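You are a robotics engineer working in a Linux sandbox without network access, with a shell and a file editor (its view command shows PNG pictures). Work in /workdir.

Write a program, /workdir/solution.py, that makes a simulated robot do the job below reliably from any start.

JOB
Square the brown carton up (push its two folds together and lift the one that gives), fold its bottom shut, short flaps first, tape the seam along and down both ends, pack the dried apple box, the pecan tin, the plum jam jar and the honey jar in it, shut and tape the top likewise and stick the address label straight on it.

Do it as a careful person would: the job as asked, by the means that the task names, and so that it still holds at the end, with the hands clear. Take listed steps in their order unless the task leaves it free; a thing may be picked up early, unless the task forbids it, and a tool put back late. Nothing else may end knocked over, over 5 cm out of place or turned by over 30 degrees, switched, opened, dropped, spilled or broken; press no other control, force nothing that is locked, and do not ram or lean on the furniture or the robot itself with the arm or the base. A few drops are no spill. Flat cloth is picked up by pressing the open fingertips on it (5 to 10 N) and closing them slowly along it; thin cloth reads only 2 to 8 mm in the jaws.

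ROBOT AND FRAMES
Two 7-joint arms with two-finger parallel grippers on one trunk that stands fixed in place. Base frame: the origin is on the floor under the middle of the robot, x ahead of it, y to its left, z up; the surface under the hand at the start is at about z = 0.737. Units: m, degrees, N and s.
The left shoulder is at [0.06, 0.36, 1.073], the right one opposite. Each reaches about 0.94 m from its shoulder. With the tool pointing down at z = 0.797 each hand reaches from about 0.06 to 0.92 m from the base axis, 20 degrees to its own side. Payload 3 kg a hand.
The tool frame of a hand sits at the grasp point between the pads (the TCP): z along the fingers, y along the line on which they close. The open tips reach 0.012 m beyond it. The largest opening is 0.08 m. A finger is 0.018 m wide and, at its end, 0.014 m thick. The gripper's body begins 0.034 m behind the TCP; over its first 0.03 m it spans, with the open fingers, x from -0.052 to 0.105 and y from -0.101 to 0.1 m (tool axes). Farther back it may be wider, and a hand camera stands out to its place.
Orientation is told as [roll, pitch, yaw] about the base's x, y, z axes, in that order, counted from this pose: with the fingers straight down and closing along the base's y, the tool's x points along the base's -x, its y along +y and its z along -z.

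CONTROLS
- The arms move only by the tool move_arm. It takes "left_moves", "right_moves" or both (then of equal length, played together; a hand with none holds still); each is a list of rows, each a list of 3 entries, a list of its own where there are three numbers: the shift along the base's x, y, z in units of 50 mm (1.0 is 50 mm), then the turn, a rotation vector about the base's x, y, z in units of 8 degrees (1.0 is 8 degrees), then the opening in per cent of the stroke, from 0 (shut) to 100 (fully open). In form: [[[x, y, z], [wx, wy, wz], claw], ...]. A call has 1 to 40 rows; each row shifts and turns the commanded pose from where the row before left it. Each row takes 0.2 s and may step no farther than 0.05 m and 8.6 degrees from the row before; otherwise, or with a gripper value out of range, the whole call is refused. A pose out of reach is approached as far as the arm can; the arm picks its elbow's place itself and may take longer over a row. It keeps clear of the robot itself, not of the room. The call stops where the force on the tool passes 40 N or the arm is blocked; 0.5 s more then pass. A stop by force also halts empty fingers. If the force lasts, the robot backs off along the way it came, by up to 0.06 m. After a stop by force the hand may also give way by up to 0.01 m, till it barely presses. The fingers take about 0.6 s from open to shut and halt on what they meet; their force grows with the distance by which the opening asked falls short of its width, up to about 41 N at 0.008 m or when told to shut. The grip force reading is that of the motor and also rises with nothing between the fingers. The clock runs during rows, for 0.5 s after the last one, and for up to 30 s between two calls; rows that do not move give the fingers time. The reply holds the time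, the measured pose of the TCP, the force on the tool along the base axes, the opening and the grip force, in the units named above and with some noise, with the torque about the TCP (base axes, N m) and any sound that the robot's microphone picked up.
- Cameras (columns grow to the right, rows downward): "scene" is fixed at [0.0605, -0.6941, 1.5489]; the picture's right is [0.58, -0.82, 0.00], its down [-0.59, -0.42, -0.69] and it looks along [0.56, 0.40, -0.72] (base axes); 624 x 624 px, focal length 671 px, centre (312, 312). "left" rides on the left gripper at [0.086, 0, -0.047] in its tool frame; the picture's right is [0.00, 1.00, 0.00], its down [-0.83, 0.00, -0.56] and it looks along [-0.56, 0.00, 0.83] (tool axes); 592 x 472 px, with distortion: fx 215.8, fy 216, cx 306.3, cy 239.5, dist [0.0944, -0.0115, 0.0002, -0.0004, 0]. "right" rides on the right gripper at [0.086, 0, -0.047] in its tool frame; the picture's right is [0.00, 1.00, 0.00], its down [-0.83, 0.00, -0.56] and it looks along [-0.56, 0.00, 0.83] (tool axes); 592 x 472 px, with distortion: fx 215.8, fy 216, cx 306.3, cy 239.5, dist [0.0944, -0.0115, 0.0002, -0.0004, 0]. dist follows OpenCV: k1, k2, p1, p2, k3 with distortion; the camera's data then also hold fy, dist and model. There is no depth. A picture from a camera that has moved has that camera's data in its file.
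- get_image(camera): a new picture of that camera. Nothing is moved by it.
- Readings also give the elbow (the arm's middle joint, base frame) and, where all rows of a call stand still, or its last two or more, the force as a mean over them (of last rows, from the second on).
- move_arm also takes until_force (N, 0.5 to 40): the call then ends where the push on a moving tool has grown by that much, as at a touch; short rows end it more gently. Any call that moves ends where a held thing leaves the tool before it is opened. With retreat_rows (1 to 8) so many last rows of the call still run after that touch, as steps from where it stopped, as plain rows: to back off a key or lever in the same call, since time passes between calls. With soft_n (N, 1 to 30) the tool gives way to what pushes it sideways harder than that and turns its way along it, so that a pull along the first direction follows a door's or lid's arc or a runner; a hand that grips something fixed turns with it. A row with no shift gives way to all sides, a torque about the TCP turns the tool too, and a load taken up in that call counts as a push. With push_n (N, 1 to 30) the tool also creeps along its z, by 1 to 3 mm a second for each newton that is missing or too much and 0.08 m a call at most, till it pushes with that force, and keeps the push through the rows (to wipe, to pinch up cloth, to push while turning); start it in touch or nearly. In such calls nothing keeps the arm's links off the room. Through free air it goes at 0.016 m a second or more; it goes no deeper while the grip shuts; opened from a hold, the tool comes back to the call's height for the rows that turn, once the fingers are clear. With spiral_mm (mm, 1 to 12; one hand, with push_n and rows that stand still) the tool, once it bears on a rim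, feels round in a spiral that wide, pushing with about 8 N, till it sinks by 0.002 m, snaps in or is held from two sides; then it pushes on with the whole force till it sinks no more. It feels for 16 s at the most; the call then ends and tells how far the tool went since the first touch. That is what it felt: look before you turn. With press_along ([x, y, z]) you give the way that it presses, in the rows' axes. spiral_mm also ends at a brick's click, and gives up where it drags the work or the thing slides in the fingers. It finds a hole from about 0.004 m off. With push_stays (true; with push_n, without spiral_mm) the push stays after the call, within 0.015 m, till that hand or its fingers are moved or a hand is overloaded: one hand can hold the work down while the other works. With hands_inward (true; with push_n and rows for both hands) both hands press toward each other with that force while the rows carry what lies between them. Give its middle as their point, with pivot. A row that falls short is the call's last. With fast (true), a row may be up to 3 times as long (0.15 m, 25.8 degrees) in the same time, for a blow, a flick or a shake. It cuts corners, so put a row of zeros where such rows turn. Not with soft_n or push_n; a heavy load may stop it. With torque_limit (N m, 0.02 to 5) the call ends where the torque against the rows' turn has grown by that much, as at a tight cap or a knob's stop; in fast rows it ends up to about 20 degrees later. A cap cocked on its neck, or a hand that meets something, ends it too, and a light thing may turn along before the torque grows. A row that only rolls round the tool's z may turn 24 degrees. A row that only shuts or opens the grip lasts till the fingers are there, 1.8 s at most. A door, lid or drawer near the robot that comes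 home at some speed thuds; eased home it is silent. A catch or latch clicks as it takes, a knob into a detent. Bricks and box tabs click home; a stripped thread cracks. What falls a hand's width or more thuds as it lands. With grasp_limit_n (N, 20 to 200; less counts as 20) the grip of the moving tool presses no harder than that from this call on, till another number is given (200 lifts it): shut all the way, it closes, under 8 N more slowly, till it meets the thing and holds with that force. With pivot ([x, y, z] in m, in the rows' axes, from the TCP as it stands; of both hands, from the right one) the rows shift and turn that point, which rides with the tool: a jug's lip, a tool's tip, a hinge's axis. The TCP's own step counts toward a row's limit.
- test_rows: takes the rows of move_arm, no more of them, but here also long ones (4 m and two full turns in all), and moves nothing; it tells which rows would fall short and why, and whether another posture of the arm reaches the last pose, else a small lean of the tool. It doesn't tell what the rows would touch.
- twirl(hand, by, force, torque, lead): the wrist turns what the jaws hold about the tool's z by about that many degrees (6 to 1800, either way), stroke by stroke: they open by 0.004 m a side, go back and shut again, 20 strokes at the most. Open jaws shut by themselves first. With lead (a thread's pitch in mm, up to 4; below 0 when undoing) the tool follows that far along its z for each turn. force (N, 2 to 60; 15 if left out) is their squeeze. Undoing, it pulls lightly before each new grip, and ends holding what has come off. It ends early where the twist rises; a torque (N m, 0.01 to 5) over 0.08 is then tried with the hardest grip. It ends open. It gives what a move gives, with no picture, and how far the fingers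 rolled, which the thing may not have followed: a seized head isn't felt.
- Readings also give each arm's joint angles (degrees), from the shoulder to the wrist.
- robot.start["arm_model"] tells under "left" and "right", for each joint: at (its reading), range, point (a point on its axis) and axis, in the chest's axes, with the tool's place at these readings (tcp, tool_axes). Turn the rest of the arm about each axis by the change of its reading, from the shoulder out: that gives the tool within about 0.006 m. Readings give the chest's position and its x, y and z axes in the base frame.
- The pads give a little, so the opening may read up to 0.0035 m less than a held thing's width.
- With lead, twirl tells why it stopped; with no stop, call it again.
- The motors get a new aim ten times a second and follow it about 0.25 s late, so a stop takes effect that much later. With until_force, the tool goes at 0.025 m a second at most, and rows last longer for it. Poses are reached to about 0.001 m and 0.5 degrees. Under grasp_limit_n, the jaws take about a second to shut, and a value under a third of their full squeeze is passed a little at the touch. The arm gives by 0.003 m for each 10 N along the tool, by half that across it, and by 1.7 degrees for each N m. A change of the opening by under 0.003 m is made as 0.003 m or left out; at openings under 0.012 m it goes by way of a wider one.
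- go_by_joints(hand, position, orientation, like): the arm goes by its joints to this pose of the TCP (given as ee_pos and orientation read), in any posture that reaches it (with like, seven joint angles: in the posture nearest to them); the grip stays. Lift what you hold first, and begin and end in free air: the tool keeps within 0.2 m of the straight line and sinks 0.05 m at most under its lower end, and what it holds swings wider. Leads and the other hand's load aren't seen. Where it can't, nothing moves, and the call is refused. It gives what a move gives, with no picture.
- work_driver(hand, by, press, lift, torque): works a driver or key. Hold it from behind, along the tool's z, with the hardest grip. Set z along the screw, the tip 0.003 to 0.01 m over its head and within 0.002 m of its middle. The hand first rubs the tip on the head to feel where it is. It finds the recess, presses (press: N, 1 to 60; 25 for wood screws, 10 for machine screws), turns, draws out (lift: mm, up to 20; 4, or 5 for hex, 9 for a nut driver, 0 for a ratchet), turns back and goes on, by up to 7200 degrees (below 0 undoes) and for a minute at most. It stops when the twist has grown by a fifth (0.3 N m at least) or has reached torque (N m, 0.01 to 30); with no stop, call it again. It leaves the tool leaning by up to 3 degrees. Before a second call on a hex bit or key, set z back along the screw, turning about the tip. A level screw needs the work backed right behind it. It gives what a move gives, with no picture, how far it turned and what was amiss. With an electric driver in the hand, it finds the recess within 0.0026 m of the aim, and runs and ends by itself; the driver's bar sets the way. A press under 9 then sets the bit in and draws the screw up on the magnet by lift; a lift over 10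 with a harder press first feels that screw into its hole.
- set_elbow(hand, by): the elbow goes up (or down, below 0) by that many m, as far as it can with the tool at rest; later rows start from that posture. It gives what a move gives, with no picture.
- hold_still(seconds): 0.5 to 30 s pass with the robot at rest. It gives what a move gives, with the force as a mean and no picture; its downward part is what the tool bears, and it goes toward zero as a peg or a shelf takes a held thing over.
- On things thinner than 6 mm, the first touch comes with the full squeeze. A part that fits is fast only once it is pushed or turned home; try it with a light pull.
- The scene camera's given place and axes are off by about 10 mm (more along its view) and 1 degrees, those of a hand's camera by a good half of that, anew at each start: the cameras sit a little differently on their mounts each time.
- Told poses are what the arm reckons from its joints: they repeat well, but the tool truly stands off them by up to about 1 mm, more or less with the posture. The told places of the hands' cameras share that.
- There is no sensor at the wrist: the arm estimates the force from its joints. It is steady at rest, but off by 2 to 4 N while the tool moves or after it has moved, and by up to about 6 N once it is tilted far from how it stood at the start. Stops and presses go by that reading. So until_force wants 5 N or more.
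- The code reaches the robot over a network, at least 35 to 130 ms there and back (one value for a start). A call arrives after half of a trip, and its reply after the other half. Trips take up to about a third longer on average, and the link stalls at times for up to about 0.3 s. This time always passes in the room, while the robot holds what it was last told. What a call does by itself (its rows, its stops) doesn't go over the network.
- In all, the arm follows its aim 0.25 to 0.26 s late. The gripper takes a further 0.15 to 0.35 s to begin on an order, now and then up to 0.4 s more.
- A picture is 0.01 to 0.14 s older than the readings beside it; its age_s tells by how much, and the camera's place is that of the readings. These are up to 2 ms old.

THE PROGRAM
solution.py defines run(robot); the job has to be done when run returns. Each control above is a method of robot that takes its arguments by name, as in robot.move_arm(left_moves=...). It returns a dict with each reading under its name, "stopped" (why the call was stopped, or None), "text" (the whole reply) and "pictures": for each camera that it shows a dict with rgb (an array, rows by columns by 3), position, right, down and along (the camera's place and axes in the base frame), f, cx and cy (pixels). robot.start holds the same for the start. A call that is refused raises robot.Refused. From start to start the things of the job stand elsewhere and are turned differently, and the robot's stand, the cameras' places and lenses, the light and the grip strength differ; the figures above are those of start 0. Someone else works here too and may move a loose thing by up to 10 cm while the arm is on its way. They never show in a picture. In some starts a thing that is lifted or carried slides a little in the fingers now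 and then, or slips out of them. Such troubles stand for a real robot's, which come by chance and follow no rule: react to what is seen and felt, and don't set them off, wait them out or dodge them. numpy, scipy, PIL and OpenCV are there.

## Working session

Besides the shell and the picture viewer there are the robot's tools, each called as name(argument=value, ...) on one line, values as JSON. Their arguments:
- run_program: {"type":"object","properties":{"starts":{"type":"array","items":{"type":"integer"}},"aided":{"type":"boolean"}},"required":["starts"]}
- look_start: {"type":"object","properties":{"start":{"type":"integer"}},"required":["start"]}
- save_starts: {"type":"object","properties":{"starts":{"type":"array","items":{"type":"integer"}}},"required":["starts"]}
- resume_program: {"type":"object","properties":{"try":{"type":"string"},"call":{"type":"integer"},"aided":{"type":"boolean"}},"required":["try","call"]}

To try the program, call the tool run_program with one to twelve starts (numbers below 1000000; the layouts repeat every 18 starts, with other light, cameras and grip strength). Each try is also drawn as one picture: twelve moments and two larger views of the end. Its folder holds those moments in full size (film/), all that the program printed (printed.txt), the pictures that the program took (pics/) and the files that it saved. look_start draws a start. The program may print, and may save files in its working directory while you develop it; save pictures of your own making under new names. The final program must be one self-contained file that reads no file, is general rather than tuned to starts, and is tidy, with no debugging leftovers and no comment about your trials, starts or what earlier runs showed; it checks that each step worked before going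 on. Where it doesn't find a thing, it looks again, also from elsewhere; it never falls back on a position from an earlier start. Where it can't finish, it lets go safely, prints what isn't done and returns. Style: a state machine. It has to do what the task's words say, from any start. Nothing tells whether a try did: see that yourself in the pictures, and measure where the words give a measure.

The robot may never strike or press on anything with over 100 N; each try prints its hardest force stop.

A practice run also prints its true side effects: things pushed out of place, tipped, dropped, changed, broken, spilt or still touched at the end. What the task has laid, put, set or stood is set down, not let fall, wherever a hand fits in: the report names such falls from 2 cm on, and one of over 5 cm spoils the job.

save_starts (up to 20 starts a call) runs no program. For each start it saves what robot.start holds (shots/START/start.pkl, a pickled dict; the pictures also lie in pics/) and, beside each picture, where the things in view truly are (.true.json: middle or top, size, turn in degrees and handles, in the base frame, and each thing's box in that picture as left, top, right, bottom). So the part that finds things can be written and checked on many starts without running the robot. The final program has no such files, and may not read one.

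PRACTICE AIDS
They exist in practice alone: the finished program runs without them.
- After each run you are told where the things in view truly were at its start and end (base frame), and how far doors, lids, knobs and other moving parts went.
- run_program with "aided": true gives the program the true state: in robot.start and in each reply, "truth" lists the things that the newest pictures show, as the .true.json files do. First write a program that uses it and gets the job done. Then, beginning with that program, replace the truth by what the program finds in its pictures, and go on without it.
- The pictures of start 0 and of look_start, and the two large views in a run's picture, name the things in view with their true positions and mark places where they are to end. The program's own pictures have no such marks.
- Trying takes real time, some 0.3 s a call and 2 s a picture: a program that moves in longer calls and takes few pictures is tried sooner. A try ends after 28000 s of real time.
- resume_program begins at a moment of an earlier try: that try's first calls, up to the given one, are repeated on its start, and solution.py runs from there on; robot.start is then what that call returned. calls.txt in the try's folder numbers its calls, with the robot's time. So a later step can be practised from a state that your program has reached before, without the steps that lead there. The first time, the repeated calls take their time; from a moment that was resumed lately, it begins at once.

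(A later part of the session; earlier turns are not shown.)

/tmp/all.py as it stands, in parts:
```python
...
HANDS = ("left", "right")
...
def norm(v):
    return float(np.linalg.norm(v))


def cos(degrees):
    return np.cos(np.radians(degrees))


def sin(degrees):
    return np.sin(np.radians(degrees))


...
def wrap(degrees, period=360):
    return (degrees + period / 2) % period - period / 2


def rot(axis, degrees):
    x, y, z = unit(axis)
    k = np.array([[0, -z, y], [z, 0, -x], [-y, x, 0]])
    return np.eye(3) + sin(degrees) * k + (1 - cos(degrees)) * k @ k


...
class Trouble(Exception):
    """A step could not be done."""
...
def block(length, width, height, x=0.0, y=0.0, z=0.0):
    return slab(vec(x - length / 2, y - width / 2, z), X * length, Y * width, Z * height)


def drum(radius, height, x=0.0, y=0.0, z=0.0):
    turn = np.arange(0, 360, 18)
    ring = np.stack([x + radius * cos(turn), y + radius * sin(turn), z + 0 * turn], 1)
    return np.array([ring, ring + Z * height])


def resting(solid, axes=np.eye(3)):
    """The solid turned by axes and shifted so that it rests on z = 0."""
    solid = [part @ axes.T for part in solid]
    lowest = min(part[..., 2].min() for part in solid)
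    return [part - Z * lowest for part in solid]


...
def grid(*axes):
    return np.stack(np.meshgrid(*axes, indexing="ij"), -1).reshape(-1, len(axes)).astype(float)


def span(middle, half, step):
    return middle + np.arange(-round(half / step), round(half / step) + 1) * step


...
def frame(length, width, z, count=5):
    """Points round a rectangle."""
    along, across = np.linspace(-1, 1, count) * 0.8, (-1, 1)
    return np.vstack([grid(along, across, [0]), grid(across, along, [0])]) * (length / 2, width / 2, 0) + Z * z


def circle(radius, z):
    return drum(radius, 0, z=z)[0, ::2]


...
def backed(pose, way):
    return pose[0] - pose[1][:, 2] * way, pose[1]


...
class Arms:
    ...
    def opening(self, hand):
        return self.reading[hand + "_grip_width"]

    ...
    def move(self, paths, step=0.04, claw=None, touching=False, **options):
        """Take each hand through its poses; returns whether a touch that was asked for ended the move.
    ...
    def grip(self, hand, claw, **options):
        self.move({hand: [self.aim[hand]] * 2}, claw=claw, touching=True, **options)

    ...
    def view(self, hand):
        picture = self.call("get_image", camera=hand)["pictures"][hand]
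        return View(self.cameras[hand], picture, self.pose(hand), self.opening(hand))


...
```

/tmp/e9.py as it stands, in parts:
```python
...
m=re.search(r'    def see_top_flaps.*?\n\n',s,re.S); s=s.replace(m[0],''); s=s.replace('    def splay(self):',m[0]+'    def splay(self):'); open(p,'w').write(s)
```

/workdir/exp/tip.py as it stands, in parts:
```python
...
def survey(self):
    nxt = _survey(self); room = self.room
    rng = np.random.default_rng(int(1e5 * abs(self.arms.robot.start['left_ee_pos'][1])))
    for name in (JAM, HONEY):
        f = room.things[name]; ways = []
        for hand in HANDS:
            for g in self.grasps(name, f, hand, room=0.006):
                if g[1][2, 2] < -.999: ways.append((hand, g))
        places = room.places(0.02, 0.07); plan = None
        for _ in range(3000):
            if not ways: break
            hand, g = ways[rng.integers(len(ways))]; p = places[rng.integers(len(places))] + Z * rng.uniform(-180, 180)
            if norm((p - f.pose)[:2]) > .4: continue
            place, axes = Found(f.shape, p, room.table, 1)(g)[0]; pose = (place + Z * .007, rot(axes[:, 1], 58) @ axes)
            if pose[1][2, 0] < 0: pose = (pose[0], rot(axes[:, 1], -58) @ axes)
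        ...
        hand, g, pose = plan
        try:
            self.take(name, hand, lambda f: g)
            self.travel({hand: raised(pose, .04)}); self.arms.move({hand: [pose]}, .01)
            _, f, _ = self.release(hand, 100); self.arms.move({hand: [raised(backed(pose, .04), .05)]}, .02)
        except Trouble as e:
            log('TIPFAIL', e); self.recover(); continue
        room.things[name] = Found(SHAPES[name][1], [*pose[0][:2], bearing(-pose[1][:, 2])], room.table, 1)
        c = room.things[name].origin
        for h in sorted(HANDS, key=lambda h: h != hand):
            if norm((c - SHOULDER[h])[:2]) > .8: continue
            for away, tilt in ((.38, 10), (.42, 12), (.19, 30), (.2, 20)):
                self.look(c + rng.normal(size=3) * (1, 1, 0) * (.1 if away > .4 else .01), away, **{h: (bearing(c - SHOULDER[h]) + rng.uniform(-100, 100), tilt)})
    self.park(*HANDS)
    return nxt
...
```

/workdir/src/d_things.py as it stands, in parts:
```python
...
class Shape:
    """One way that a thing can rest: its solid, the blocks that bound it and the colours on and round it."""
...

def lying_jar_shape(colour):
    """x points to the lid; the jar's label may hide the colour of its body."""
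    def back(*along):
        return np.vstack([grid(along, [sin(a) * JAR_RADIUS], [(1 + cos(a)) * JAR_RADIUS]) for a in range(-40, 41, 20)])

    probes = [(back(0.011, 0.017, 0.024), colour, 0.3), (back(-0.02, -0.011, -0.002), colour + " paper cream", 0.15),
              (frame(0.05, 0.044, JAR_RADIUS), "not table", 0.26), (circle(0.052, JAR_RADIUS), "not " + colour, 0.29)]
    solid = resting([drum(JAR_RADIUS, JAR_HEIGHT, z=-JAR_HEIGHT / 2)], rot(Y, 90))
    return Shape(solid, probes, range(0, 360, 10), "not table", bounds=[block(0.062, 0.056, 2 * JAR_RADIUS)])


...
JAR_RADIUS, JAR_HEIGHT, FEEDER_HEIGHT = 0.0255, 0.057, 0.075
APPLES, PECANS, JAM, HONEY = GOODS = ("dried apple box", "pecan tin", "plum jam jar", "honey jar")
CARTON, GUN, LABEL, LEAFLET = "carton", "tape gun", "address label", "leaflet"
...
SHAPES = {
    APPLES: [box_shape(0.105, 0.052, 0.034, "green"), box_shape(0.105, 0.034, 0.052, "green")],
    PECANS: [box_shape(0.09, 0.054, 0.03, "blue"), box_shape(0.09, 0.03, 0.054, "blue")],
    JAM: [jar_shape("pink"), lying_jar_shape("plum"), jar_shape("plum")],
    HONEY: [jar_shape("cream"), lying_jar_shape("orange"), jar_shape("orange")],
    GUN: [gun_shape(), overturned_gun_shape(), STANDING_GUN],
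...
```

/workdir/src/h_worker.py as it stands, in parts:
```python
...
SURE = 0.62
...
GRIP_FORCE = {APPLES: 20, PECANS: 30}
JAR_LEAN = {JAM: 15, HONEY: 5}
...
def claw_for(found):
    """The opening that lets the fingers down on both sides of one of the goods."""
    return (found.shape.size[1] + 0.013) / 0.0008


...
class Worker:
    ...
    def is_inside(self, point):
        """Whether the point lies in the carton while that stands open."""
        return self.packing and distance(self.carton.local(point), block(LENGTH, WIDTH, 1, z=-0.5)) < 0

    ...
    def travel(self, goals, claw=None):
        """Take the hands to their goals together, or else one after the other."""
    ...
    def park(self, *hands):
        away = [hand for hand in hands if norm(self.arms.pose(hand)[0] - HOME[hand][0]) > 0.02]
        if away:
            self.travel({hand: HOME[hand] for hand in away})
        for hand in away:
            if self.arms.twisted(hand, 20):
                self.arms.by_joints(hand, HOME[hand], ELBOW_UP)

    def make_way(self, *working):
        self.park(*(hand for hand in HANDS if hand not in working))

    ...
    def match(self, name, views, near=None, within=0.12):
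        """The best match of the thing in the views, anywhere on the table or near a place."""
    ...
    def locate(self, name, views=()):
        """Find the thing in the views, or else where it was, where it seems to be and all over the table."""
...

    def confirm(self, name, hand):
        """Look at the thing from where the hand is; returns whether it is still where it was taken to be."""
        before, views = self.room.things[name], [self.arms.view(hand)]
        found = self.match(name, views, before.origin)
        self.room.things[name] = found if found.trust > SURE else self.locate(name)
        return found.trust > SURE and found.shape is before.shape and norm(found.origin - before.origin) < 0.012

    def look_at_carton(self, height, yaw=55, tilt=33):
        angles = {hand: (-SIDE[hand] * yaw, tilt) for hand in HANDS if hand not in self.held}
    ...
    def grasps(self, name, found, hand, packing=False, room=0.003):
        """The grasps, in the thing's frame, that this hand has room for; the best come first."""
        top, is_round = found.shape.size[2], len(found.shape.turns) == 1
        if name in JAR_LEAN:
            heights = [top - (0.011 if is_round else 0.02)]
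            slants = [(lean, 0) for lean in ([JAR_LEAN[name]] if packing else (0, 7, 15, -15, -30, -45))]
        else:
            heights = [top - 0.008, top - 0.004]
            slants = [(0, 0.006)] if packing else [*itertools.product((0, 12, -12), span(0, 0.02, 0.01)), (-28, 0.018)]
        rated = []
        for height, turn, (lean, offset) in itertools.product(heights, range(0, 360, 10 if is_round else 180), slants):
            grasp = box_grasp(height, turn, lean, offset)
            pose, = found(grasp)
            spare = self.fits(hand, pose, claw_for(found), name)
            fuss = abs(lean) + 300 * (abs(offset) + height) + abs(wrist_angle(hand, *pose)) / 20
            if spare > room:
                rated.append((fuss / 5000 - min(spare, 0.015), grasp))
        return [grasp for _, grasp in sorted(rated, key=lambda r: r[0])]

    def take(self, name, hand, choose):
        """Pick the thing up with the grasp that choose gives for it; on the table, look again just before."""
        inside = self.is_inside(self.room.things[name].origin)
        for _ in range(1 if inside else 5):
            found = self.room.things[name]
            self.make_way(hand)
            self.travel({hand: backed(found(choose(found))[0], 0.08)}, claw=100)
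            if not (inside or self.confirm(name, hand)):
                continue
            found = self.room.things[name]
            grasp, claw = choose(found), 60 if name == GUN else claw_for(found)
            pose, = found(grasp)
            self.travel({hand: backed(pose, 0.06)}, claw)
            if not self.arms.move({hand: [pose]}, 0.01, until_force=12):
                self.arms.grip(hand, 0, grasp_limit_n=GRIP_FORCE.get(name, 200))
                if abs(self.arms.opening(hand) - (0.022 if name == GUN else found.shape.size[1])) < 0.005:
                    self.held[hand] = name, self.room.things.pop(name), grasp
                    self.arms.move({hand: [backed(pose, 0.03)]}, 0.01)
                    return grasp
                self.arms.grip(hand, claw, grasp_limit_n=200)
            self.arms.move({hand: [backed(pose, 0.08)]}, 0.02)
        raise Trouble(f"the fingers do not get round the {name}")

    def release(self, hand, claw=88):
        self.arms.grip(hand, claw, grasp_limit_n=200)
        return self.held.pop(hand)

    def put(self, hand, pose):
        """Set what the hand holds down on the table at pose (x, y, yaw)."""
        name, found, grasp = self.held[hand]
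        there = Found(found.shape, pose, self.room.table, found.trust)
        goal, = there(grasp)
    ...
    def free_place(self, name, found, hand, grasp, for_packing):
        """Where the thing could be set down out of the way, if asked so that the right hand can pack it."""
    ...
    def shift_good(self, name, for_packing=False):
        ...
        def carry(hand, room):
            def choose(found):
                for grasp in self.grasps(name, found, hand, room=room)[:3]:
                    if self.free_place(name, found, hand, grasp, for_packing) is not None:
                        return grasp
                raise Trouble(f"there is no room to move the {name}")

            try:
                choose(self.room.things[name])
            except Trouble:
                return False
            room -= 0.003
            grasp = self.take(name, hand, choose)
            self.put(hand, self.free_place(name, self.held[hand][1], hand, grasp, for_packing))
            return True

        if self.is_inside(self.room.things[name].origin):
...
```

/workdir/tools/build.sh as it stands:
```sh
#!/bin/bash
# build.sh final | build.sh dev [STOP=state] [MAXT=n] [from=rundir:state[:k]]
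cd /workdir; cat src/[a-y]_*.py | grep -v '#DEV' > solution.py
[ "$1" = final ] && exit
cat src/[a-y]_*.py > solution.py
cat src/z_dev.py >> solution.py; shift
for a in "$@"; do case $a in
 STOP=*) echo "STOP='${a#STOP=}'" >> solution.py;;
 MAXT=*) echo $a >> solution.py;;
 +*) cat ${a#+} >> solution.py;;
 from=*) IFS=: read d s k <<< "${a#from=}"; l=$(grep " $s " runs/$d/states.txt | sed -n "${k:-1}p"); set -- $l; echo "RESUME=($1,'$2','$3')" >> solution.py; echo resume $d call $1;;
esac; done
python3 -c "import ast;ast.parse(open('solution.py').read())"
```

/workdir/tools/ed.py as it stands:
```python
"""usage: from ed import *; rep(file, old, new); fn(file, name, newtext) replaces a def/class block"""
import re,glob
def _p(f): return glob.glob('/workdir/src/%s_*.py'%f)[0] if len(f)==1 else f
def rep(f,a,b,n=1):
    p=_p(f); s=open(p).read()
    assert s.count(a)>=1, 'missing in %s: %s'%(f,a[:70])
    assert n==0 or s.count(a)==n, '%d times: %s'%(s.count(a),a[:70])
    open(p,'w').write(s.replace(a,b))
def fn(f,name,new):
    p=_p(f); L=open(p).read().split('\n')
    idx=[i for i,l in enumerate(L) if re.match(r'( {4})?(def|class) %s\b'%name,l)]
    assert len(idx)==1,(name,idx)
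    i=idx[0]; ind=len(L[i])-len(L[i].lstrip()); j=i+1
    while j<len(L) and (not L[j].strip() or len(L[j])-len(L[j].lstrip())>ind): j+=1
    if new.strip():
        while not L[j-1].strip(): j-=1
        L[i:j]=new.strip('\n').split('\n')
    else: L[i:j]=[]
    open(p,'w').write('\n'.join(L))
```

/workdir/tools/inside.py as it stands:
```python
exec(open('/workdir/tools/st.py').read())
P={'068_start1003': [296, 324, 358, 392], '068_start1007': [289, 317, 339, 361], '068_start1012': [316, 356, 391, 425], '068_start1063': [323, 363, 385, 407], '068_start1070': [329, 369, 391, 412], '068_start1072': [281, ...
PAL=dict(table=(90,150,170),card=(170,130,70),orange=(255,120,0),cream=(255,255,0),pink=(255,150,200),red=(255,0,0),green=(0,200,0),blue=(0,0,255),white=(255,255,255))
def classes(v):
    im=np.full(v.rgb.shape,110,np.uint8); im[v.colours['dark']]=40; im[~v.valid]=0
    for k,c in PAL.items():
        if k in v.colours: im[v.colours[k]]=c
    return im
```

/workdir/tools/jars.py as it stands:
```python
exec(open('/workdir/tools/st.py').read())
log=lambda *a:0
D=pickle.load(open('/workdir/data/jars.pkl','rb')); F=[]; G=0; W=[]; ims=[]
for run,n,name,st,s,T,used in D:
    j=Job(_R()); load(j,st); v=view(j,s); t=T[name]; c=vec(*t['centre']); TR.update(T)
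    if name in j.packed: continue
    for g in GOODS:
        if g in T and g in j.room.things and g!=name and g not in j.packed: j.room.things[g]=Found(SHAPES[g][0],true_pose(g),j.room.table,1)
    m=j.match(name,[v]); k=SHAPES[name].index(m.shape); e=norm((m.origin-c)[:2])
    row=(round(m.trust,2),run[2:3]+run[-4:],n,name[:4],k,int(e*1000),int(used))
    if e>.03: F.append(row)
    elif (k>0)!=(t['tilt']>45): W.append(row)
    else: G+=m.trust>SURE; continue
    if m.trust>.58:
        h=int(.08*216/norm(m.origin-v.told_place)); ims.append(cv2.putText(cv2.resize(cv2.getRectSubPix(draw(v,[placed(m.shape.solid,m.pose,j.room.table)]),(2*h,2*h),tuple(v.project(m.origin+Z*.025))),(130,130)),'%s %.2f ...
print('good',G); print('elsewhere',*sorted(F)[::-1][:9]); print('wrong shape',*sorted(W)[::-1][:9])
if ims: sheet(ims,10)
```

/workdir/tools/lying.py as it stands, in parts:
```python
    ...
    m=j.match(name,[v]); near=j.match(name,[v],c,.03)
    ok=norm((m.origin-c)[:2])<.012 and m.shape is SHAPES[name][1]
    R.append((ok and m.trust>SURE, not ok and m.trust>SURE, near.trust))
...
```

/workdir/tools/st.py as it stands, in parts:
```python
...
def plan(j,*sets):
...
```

View /workdir/view/l.png

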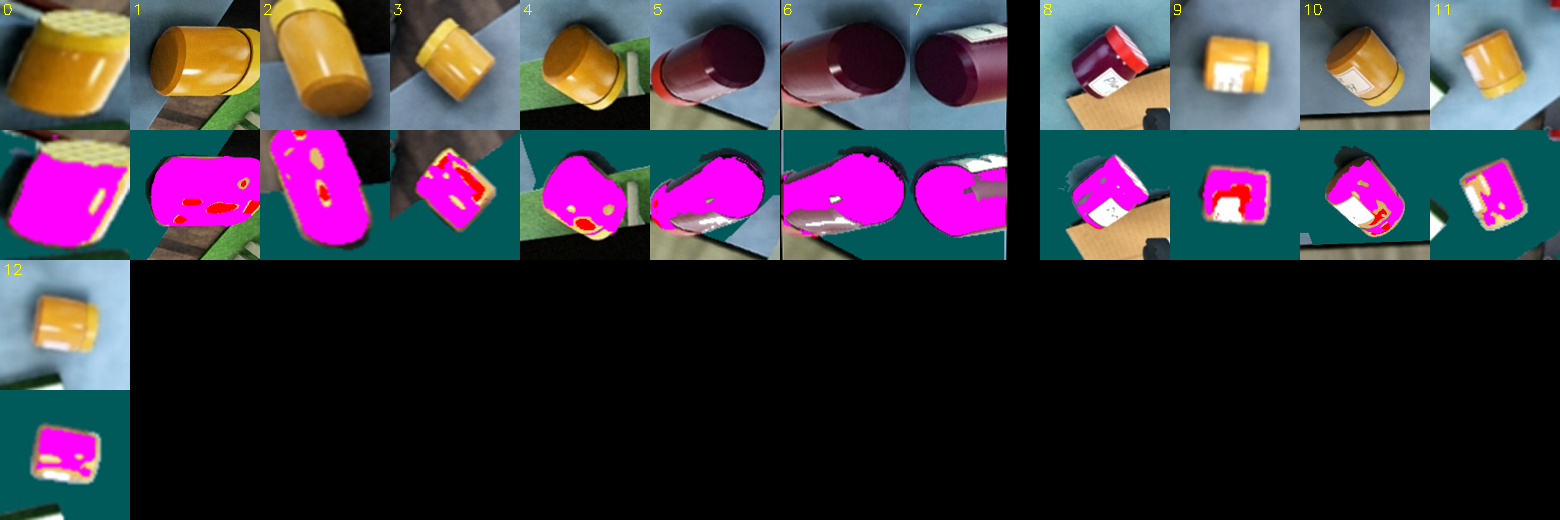

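View /workdir/view/m.png

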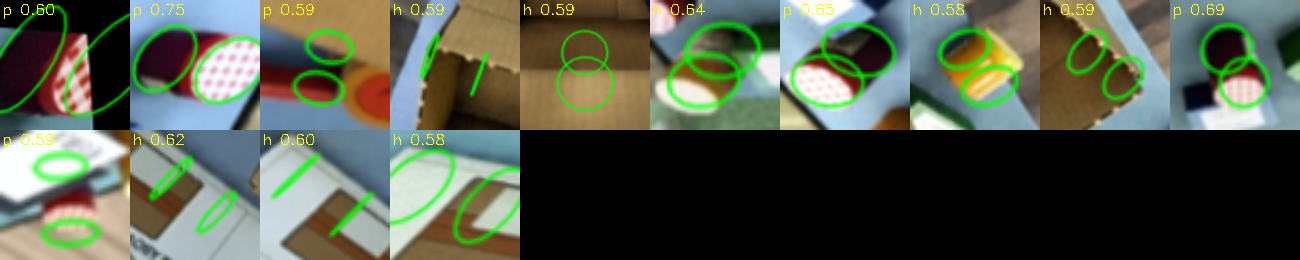

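```bash
cd /workdir/tools && python3 - <<'E'
from ed import *
fn('d','lying_jar_shape','''
def lying_jar_shapes(colour):
    """x points to the lid. The label may hide the body's colour, and the outline is almost square: both ways are tried."""
    def back(*along):
        return np.vstack([grid(along, [sin(a) * JAR_RADIUS], [(1 + cos(a)) * JAR_RADIUS]) for a in range(-40, 41, 20)])

    around = circle(0.05, JAR_RADIUS)
    probes = [(back(0.011, 0.017, 0.024), colour, 0.28), (back(-0.02, -0.011, -0.002), colour + " paper cream", 0.14),
              (frame(0.05, 0.044, JAR_RADIUS), "not table", 0.26), (around, "not " + colour, 0.14), (around, "table", 0.18)]
    solid = resting([drum(JAR_RADIUS, JAR_HEIGHT, z=-JAR_HEIGHT / 2)], rot(Y, 90))
    return [Shape(solid, probes, np.r_[span(way, 40, 10), span(way + 180, 40, 10)], "not table",
                  bounds=[block(0.062, 0.056, 2 * JAR_RADIUS)]) for way in (0, 90)]
''')
rep('d','lying_jar_shape("','*lying_jar_shapes("',2)
rep('h','''        return found.trust > SURE and found.shape is before.shape and norm(found.origin - before.origin) < 0.012
''','''        return (found.trust > SURE and np.allclose(found.shape.size, before.shape.size)
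                and norm(found.origin - before.origin) < 0.012)
''')
rep('/workdir/tools/lying.py',"m.shape is SHAPES[name][1]","m.shape in SHAPES[name][1:3] and abs(wrap(m.yaw-t['yaw']+90,180))<25")
E
cd ..; (python3 tools/lying.py > /tmp/l.txt) & python3 tools/jars.py | sed 's/np.float64//g'; wait; awk '$6=="no" || $7<0.63 || /found/' /tmp/l.txt
```

```text
good 584
elsewhere ((0.59), '91086', 98, 'plum', 0, 37, 0) ((0.59), '81095', 420, 'hone', 0, 546, 0) ((0.59), '81087', 243, 'plum', 3, 817, 0) ((0.58), '81097', 245, 'hone', 3, 34, 0) ((0.58), '81087', 371, 'hone', 0, 478, 0) ((0.57), '91081', 238, 'hone', 0, 1203, 0) ((0.56), '91094', 251, 'hone', 3, 220, 0) ((0.56), '81089', 234, 'hone', 1, 764, 0) ((0.55), '91086', 381, 'plum', 0, 333, 0)
wrong shape ((0.75), '81087', 18, 'plum', 2, 7, 1) ((0.6), '91081', 236, 'plum', 2, 9, 0) ((0.6), '81083', 16, 'plum', 1, 9, 0) ((0.53), '81095', 401, 'hone', 1, 3, 0) ((0.48), '81087', 39, 'plum', 2, 1, 1) ((0.46), '91085', 290, 'plum', 1, 4, 0) ((0.46), '91081', 324, 'hone', 2, 1, 0)
2 1082 207 hone d0.52 no 0.61 near 0.61 s3 2,-19 yaw -18
4 1082 263 hone d0.17 no 0.51 near 0.51 s3 7,2 yaw -16
7 1082 323 hone d0.25 no 0.52 near 0.49 s1 8,-10 yaw 6
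31 1101 50 plum d0.28 OK 0.59 near 0.59 s2 -0,-4 yaw 5
34 1101 62 hone d0.48 OK 0.61 near 0.61 s2 1,-2 yaw -5
35 1101 64 plum d0.26 OK 0.59 near 0.59 s2 -2,-3 yaw 4
41 1101 75 plum d0.24 no 0.61 near 0.61 s1 5,-7 yaw -59
42 1101 75 hone d0.18 OK 0.62 near 0.62 s2 -1,1 yaw -4
46 1102 41 plum d0.17 no 0.55 near 0.55 s1 -2,-4 yaw 34
50 1103 44 hone d0.17 no 0.49 near 0.49 s2 3,-8 yaw -46
89 1107 70 plum d0.24 no 0.61 near 0.61 s3 -6,26 yaw 43
found 91.0 false 0.0 of 101 mean trust 0.77
```

```bash
cd /workdir && cp src/d_things.py /tmp/d0.py && python3 - <<'E'
import subprocess
s=open('/tmp/d0.py').read()
for v in ['colour + " white", "not white " + colour','colour + " white cream pink", "not white cream pink " + colour']:
    open('/workdir/src/d_things.py','w').write(s.replace('span(way + 180, 40, 10)], "not table",','span(way + 180, 40, 10)], %s,'%v))
    print(v); print(subprocess.getoutput("""python3 tools/lying.py | awk '$6=="no" || $7<0.62 || /found/' | tail -12"""))
open('/workdir/src/d_things.py','w').write(s)
E
```

```text
colour + " white", "not white " + colour
17 2007 127 plum d0.36 OK 0.61 near 0.61 s2 -9,-2 yaw 13
31 1101 50 plum d0.28 no 0.55 near 0.55 s2 -10,-24 yaw 9
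35 1101 64 plum d0.26 no 0.57 near 0.57 s0 -2,-5 yaw -65
37 1101 66 plum d0.26 no 0.58 near 0.58 s2 -8,-16 yaw 2
41 1101 75 plum d0.24 no 0.52 near 0.52 s2 -7,-14 yaw 2
50 1103 44 hone d0.17 no 0.45 near 0.45 s3 -2,-22 yaw 57
71 1106 43 hone d0.41 no 0.78 near 0.78 s3 0,2 yaw 71
79 1107 41 plum d0.17 no 0.66 near 0.60 s3 -0,-7 yaw 42
87 1107 68 plum d0.48 no 0.70 near 0.70 s3 8,8 yaw 42
89 1107 70 plum d0.24 no 0.61 near 0.61 s3 -6,26 yaw 43
91 1107 72 plum d0.23 no 0.61 near 0.61 s3 6,14 yaw 41
found 87.0 false 3.0 of 101 mean trust 0.74
colour + " white cream pink", "not white cream pink " + colour
4 1082 263 hone d0.17 OK 0.56 near 0.56 s1 -1,-3 yaw 4
7 1082 323 hone d0.25 no 0.55 near 0.55 s1 12,-6 yaw 22
31 1101 50 plum d0.28 no 0.54 near 0.54 s0 1,-4 yaw -64
35 1101 64 plum d0.26 no 0.57 near 0.57 s0 -2,-5 yaw -65
37 1101 66 plum d0.26 no 0.58 near 0.58 s2 -8,-16 yaw 2
41 1101 75 plum d0.24 no 0.52 near 0.52 s2 -7,-14 yaw 2
50 1103 44 hone d0.17 no 0.46 near 0.46 s1 9,2 yaw -88
79 1107 41 plum d0.17 no 0.66 near 0.60 s3 -0,-7 yaw 42
87 1107 68 plum d0.48 no 0.70 near 0.70 s3 8,8 yaw 42
89 1107 70 plum d0.24 no 0.61 near 0.61 s3 -6,26 yaw 43
91 1107 72 plum d0.23 OK 0.61 near 0.61 s2 -1,-3 yaw 0
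found 90.0 false 2.0 of 101 mean trust 0.75
```

```bash
cd /workdir/tools && python3 - <<'E'
from ed import *
fn('h','confirm','''
    def confirm(self, name, hand):
        """Look at the thing from where the hand is, or else from elsewhere; returns whether it has stayed in place."""
        before = self.room.things[name]
        found = self.match(name, [self.arms.view(hand)], before.origin)
        self.room.things[name] = found = found if found.trust > SURE else self.locate(name)
        return np.allclose(found.shape.size, before.shape.size) and norm(found.origin - before.origin) < 0.012
''')
rep('h','''            slants = [(lean, 0) for lean in ([JAR_LEAN[name]] if packing else (0, 7, 15, -15, -30, -45))]
''','''            offsets = [0] if is_round else span(0, 0.012, 0.012)
            slants = [(JAR_LEAN[name], 0)] if packing else [*itertools.product((0, 7, 15, -15, -30, -45), offsets)]
''')
fn('h','take','''
    def take(self, name, hand, choose):
        """Pick the thing up with the grasp that choose gives for it; on the table, look again just before."""
        def hover(height, claw):
            found = self.room.things[name]
            grasp = choose(found)
            self.make_way(hand)
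            self.travel({hand: backed(found(grasp)[0], height)}, claw)
            return found, grasp

        inside = self.is_inside(self.room.things[name].origin)
        for _ in range(1 if inside else 5):
            found, _ = hover(0.08, 100)
            if not (inside or self.confirm(name, hand)):
                continue
            width, claw = (0.022, 60) if name == GUN else (found.shape.size[1], claw_for(found))
            found, grasp = hover(0.06, claw)
            pose, = found(grasp)
            short = 0
            if self.arms.move({hand: [pose]}, 0.01, until_force=12):
                short = norm(self.arms.pose(hand)[0] - pose[0])
            if short <= (0 if name == GUN else 0.005):
                self.arms.grip(hand, 0, grasp_limit_n=GRIP_FORCE.get(name, 200))
                if abs(self.arms.opening(hand) - width) < 0.005:
                    self.held[hand] = name, self.room.things.pop(name), backed(grasp, short)
                    self.arms.move({hand: [backed(pose, 0.03)]}, 0.01)
                    return self.held[hand][2]
                self.arms.grip(hand, claw, grasp_limit_n=200)
            self.arms.move({hand: [backed(pose, 0.08)]}, 0.02)
        raise Trouble(f"the fingers do not get round the {name}")
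''')
rep('h','''            def choose(found):
                for grasp in self.grasps(name, found, hand, room=room)[:3]:
                    if self.free_place(name, found, hand, grasp, for_packing) is not None:
                        return grasp
                raise Trouble(f"there is no room to move the {name}")

            try:
                choose(self.room.things[name])
            except Trouble:
                return False
            room -= 0.003
            grasp = self.take(name, hand, choose)
            self.put(hand, self.free_place(name, self.held[hand][1], hand, grasp, for_packing))
            return True
''','''            def plan(found):
                for grasp in self.grasps(name, found, hand, room=room)[:3]:
                    place = self.free_place(name, found, hand, grasp, for_packing)
                    if place is not None:
                        return grasp, place
                raise Trouble(f"there is no room to move the {name}")

            try:
                plan(self.room.things[name])
            except Trouble:
                return False
            room -= 0.003
            self.take(name, hand, lambda found: plan(found)[0])
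            self.put(hand, plan(self.held[hand][1])[1])
            return True
''')
E
cd ..; python3 - <<'E'
s=open('/workdir/exp/tip.py').read()
a=s.index("        c = room.things[name].origin"); b=s.index("    self.park(*HANDS)")
open('/workdir/exp/tip2.py','w').write((s[:a]+s[b:]).replace("for name in (JAM, HONEY):","for name in (HONEY, JAM):").replace("room=0.006","room=0.001"))
E
tools/build.sh dev STOP=fold_top_short MAXT=6 +exp/tip2.py
```

```text
(no output)
```

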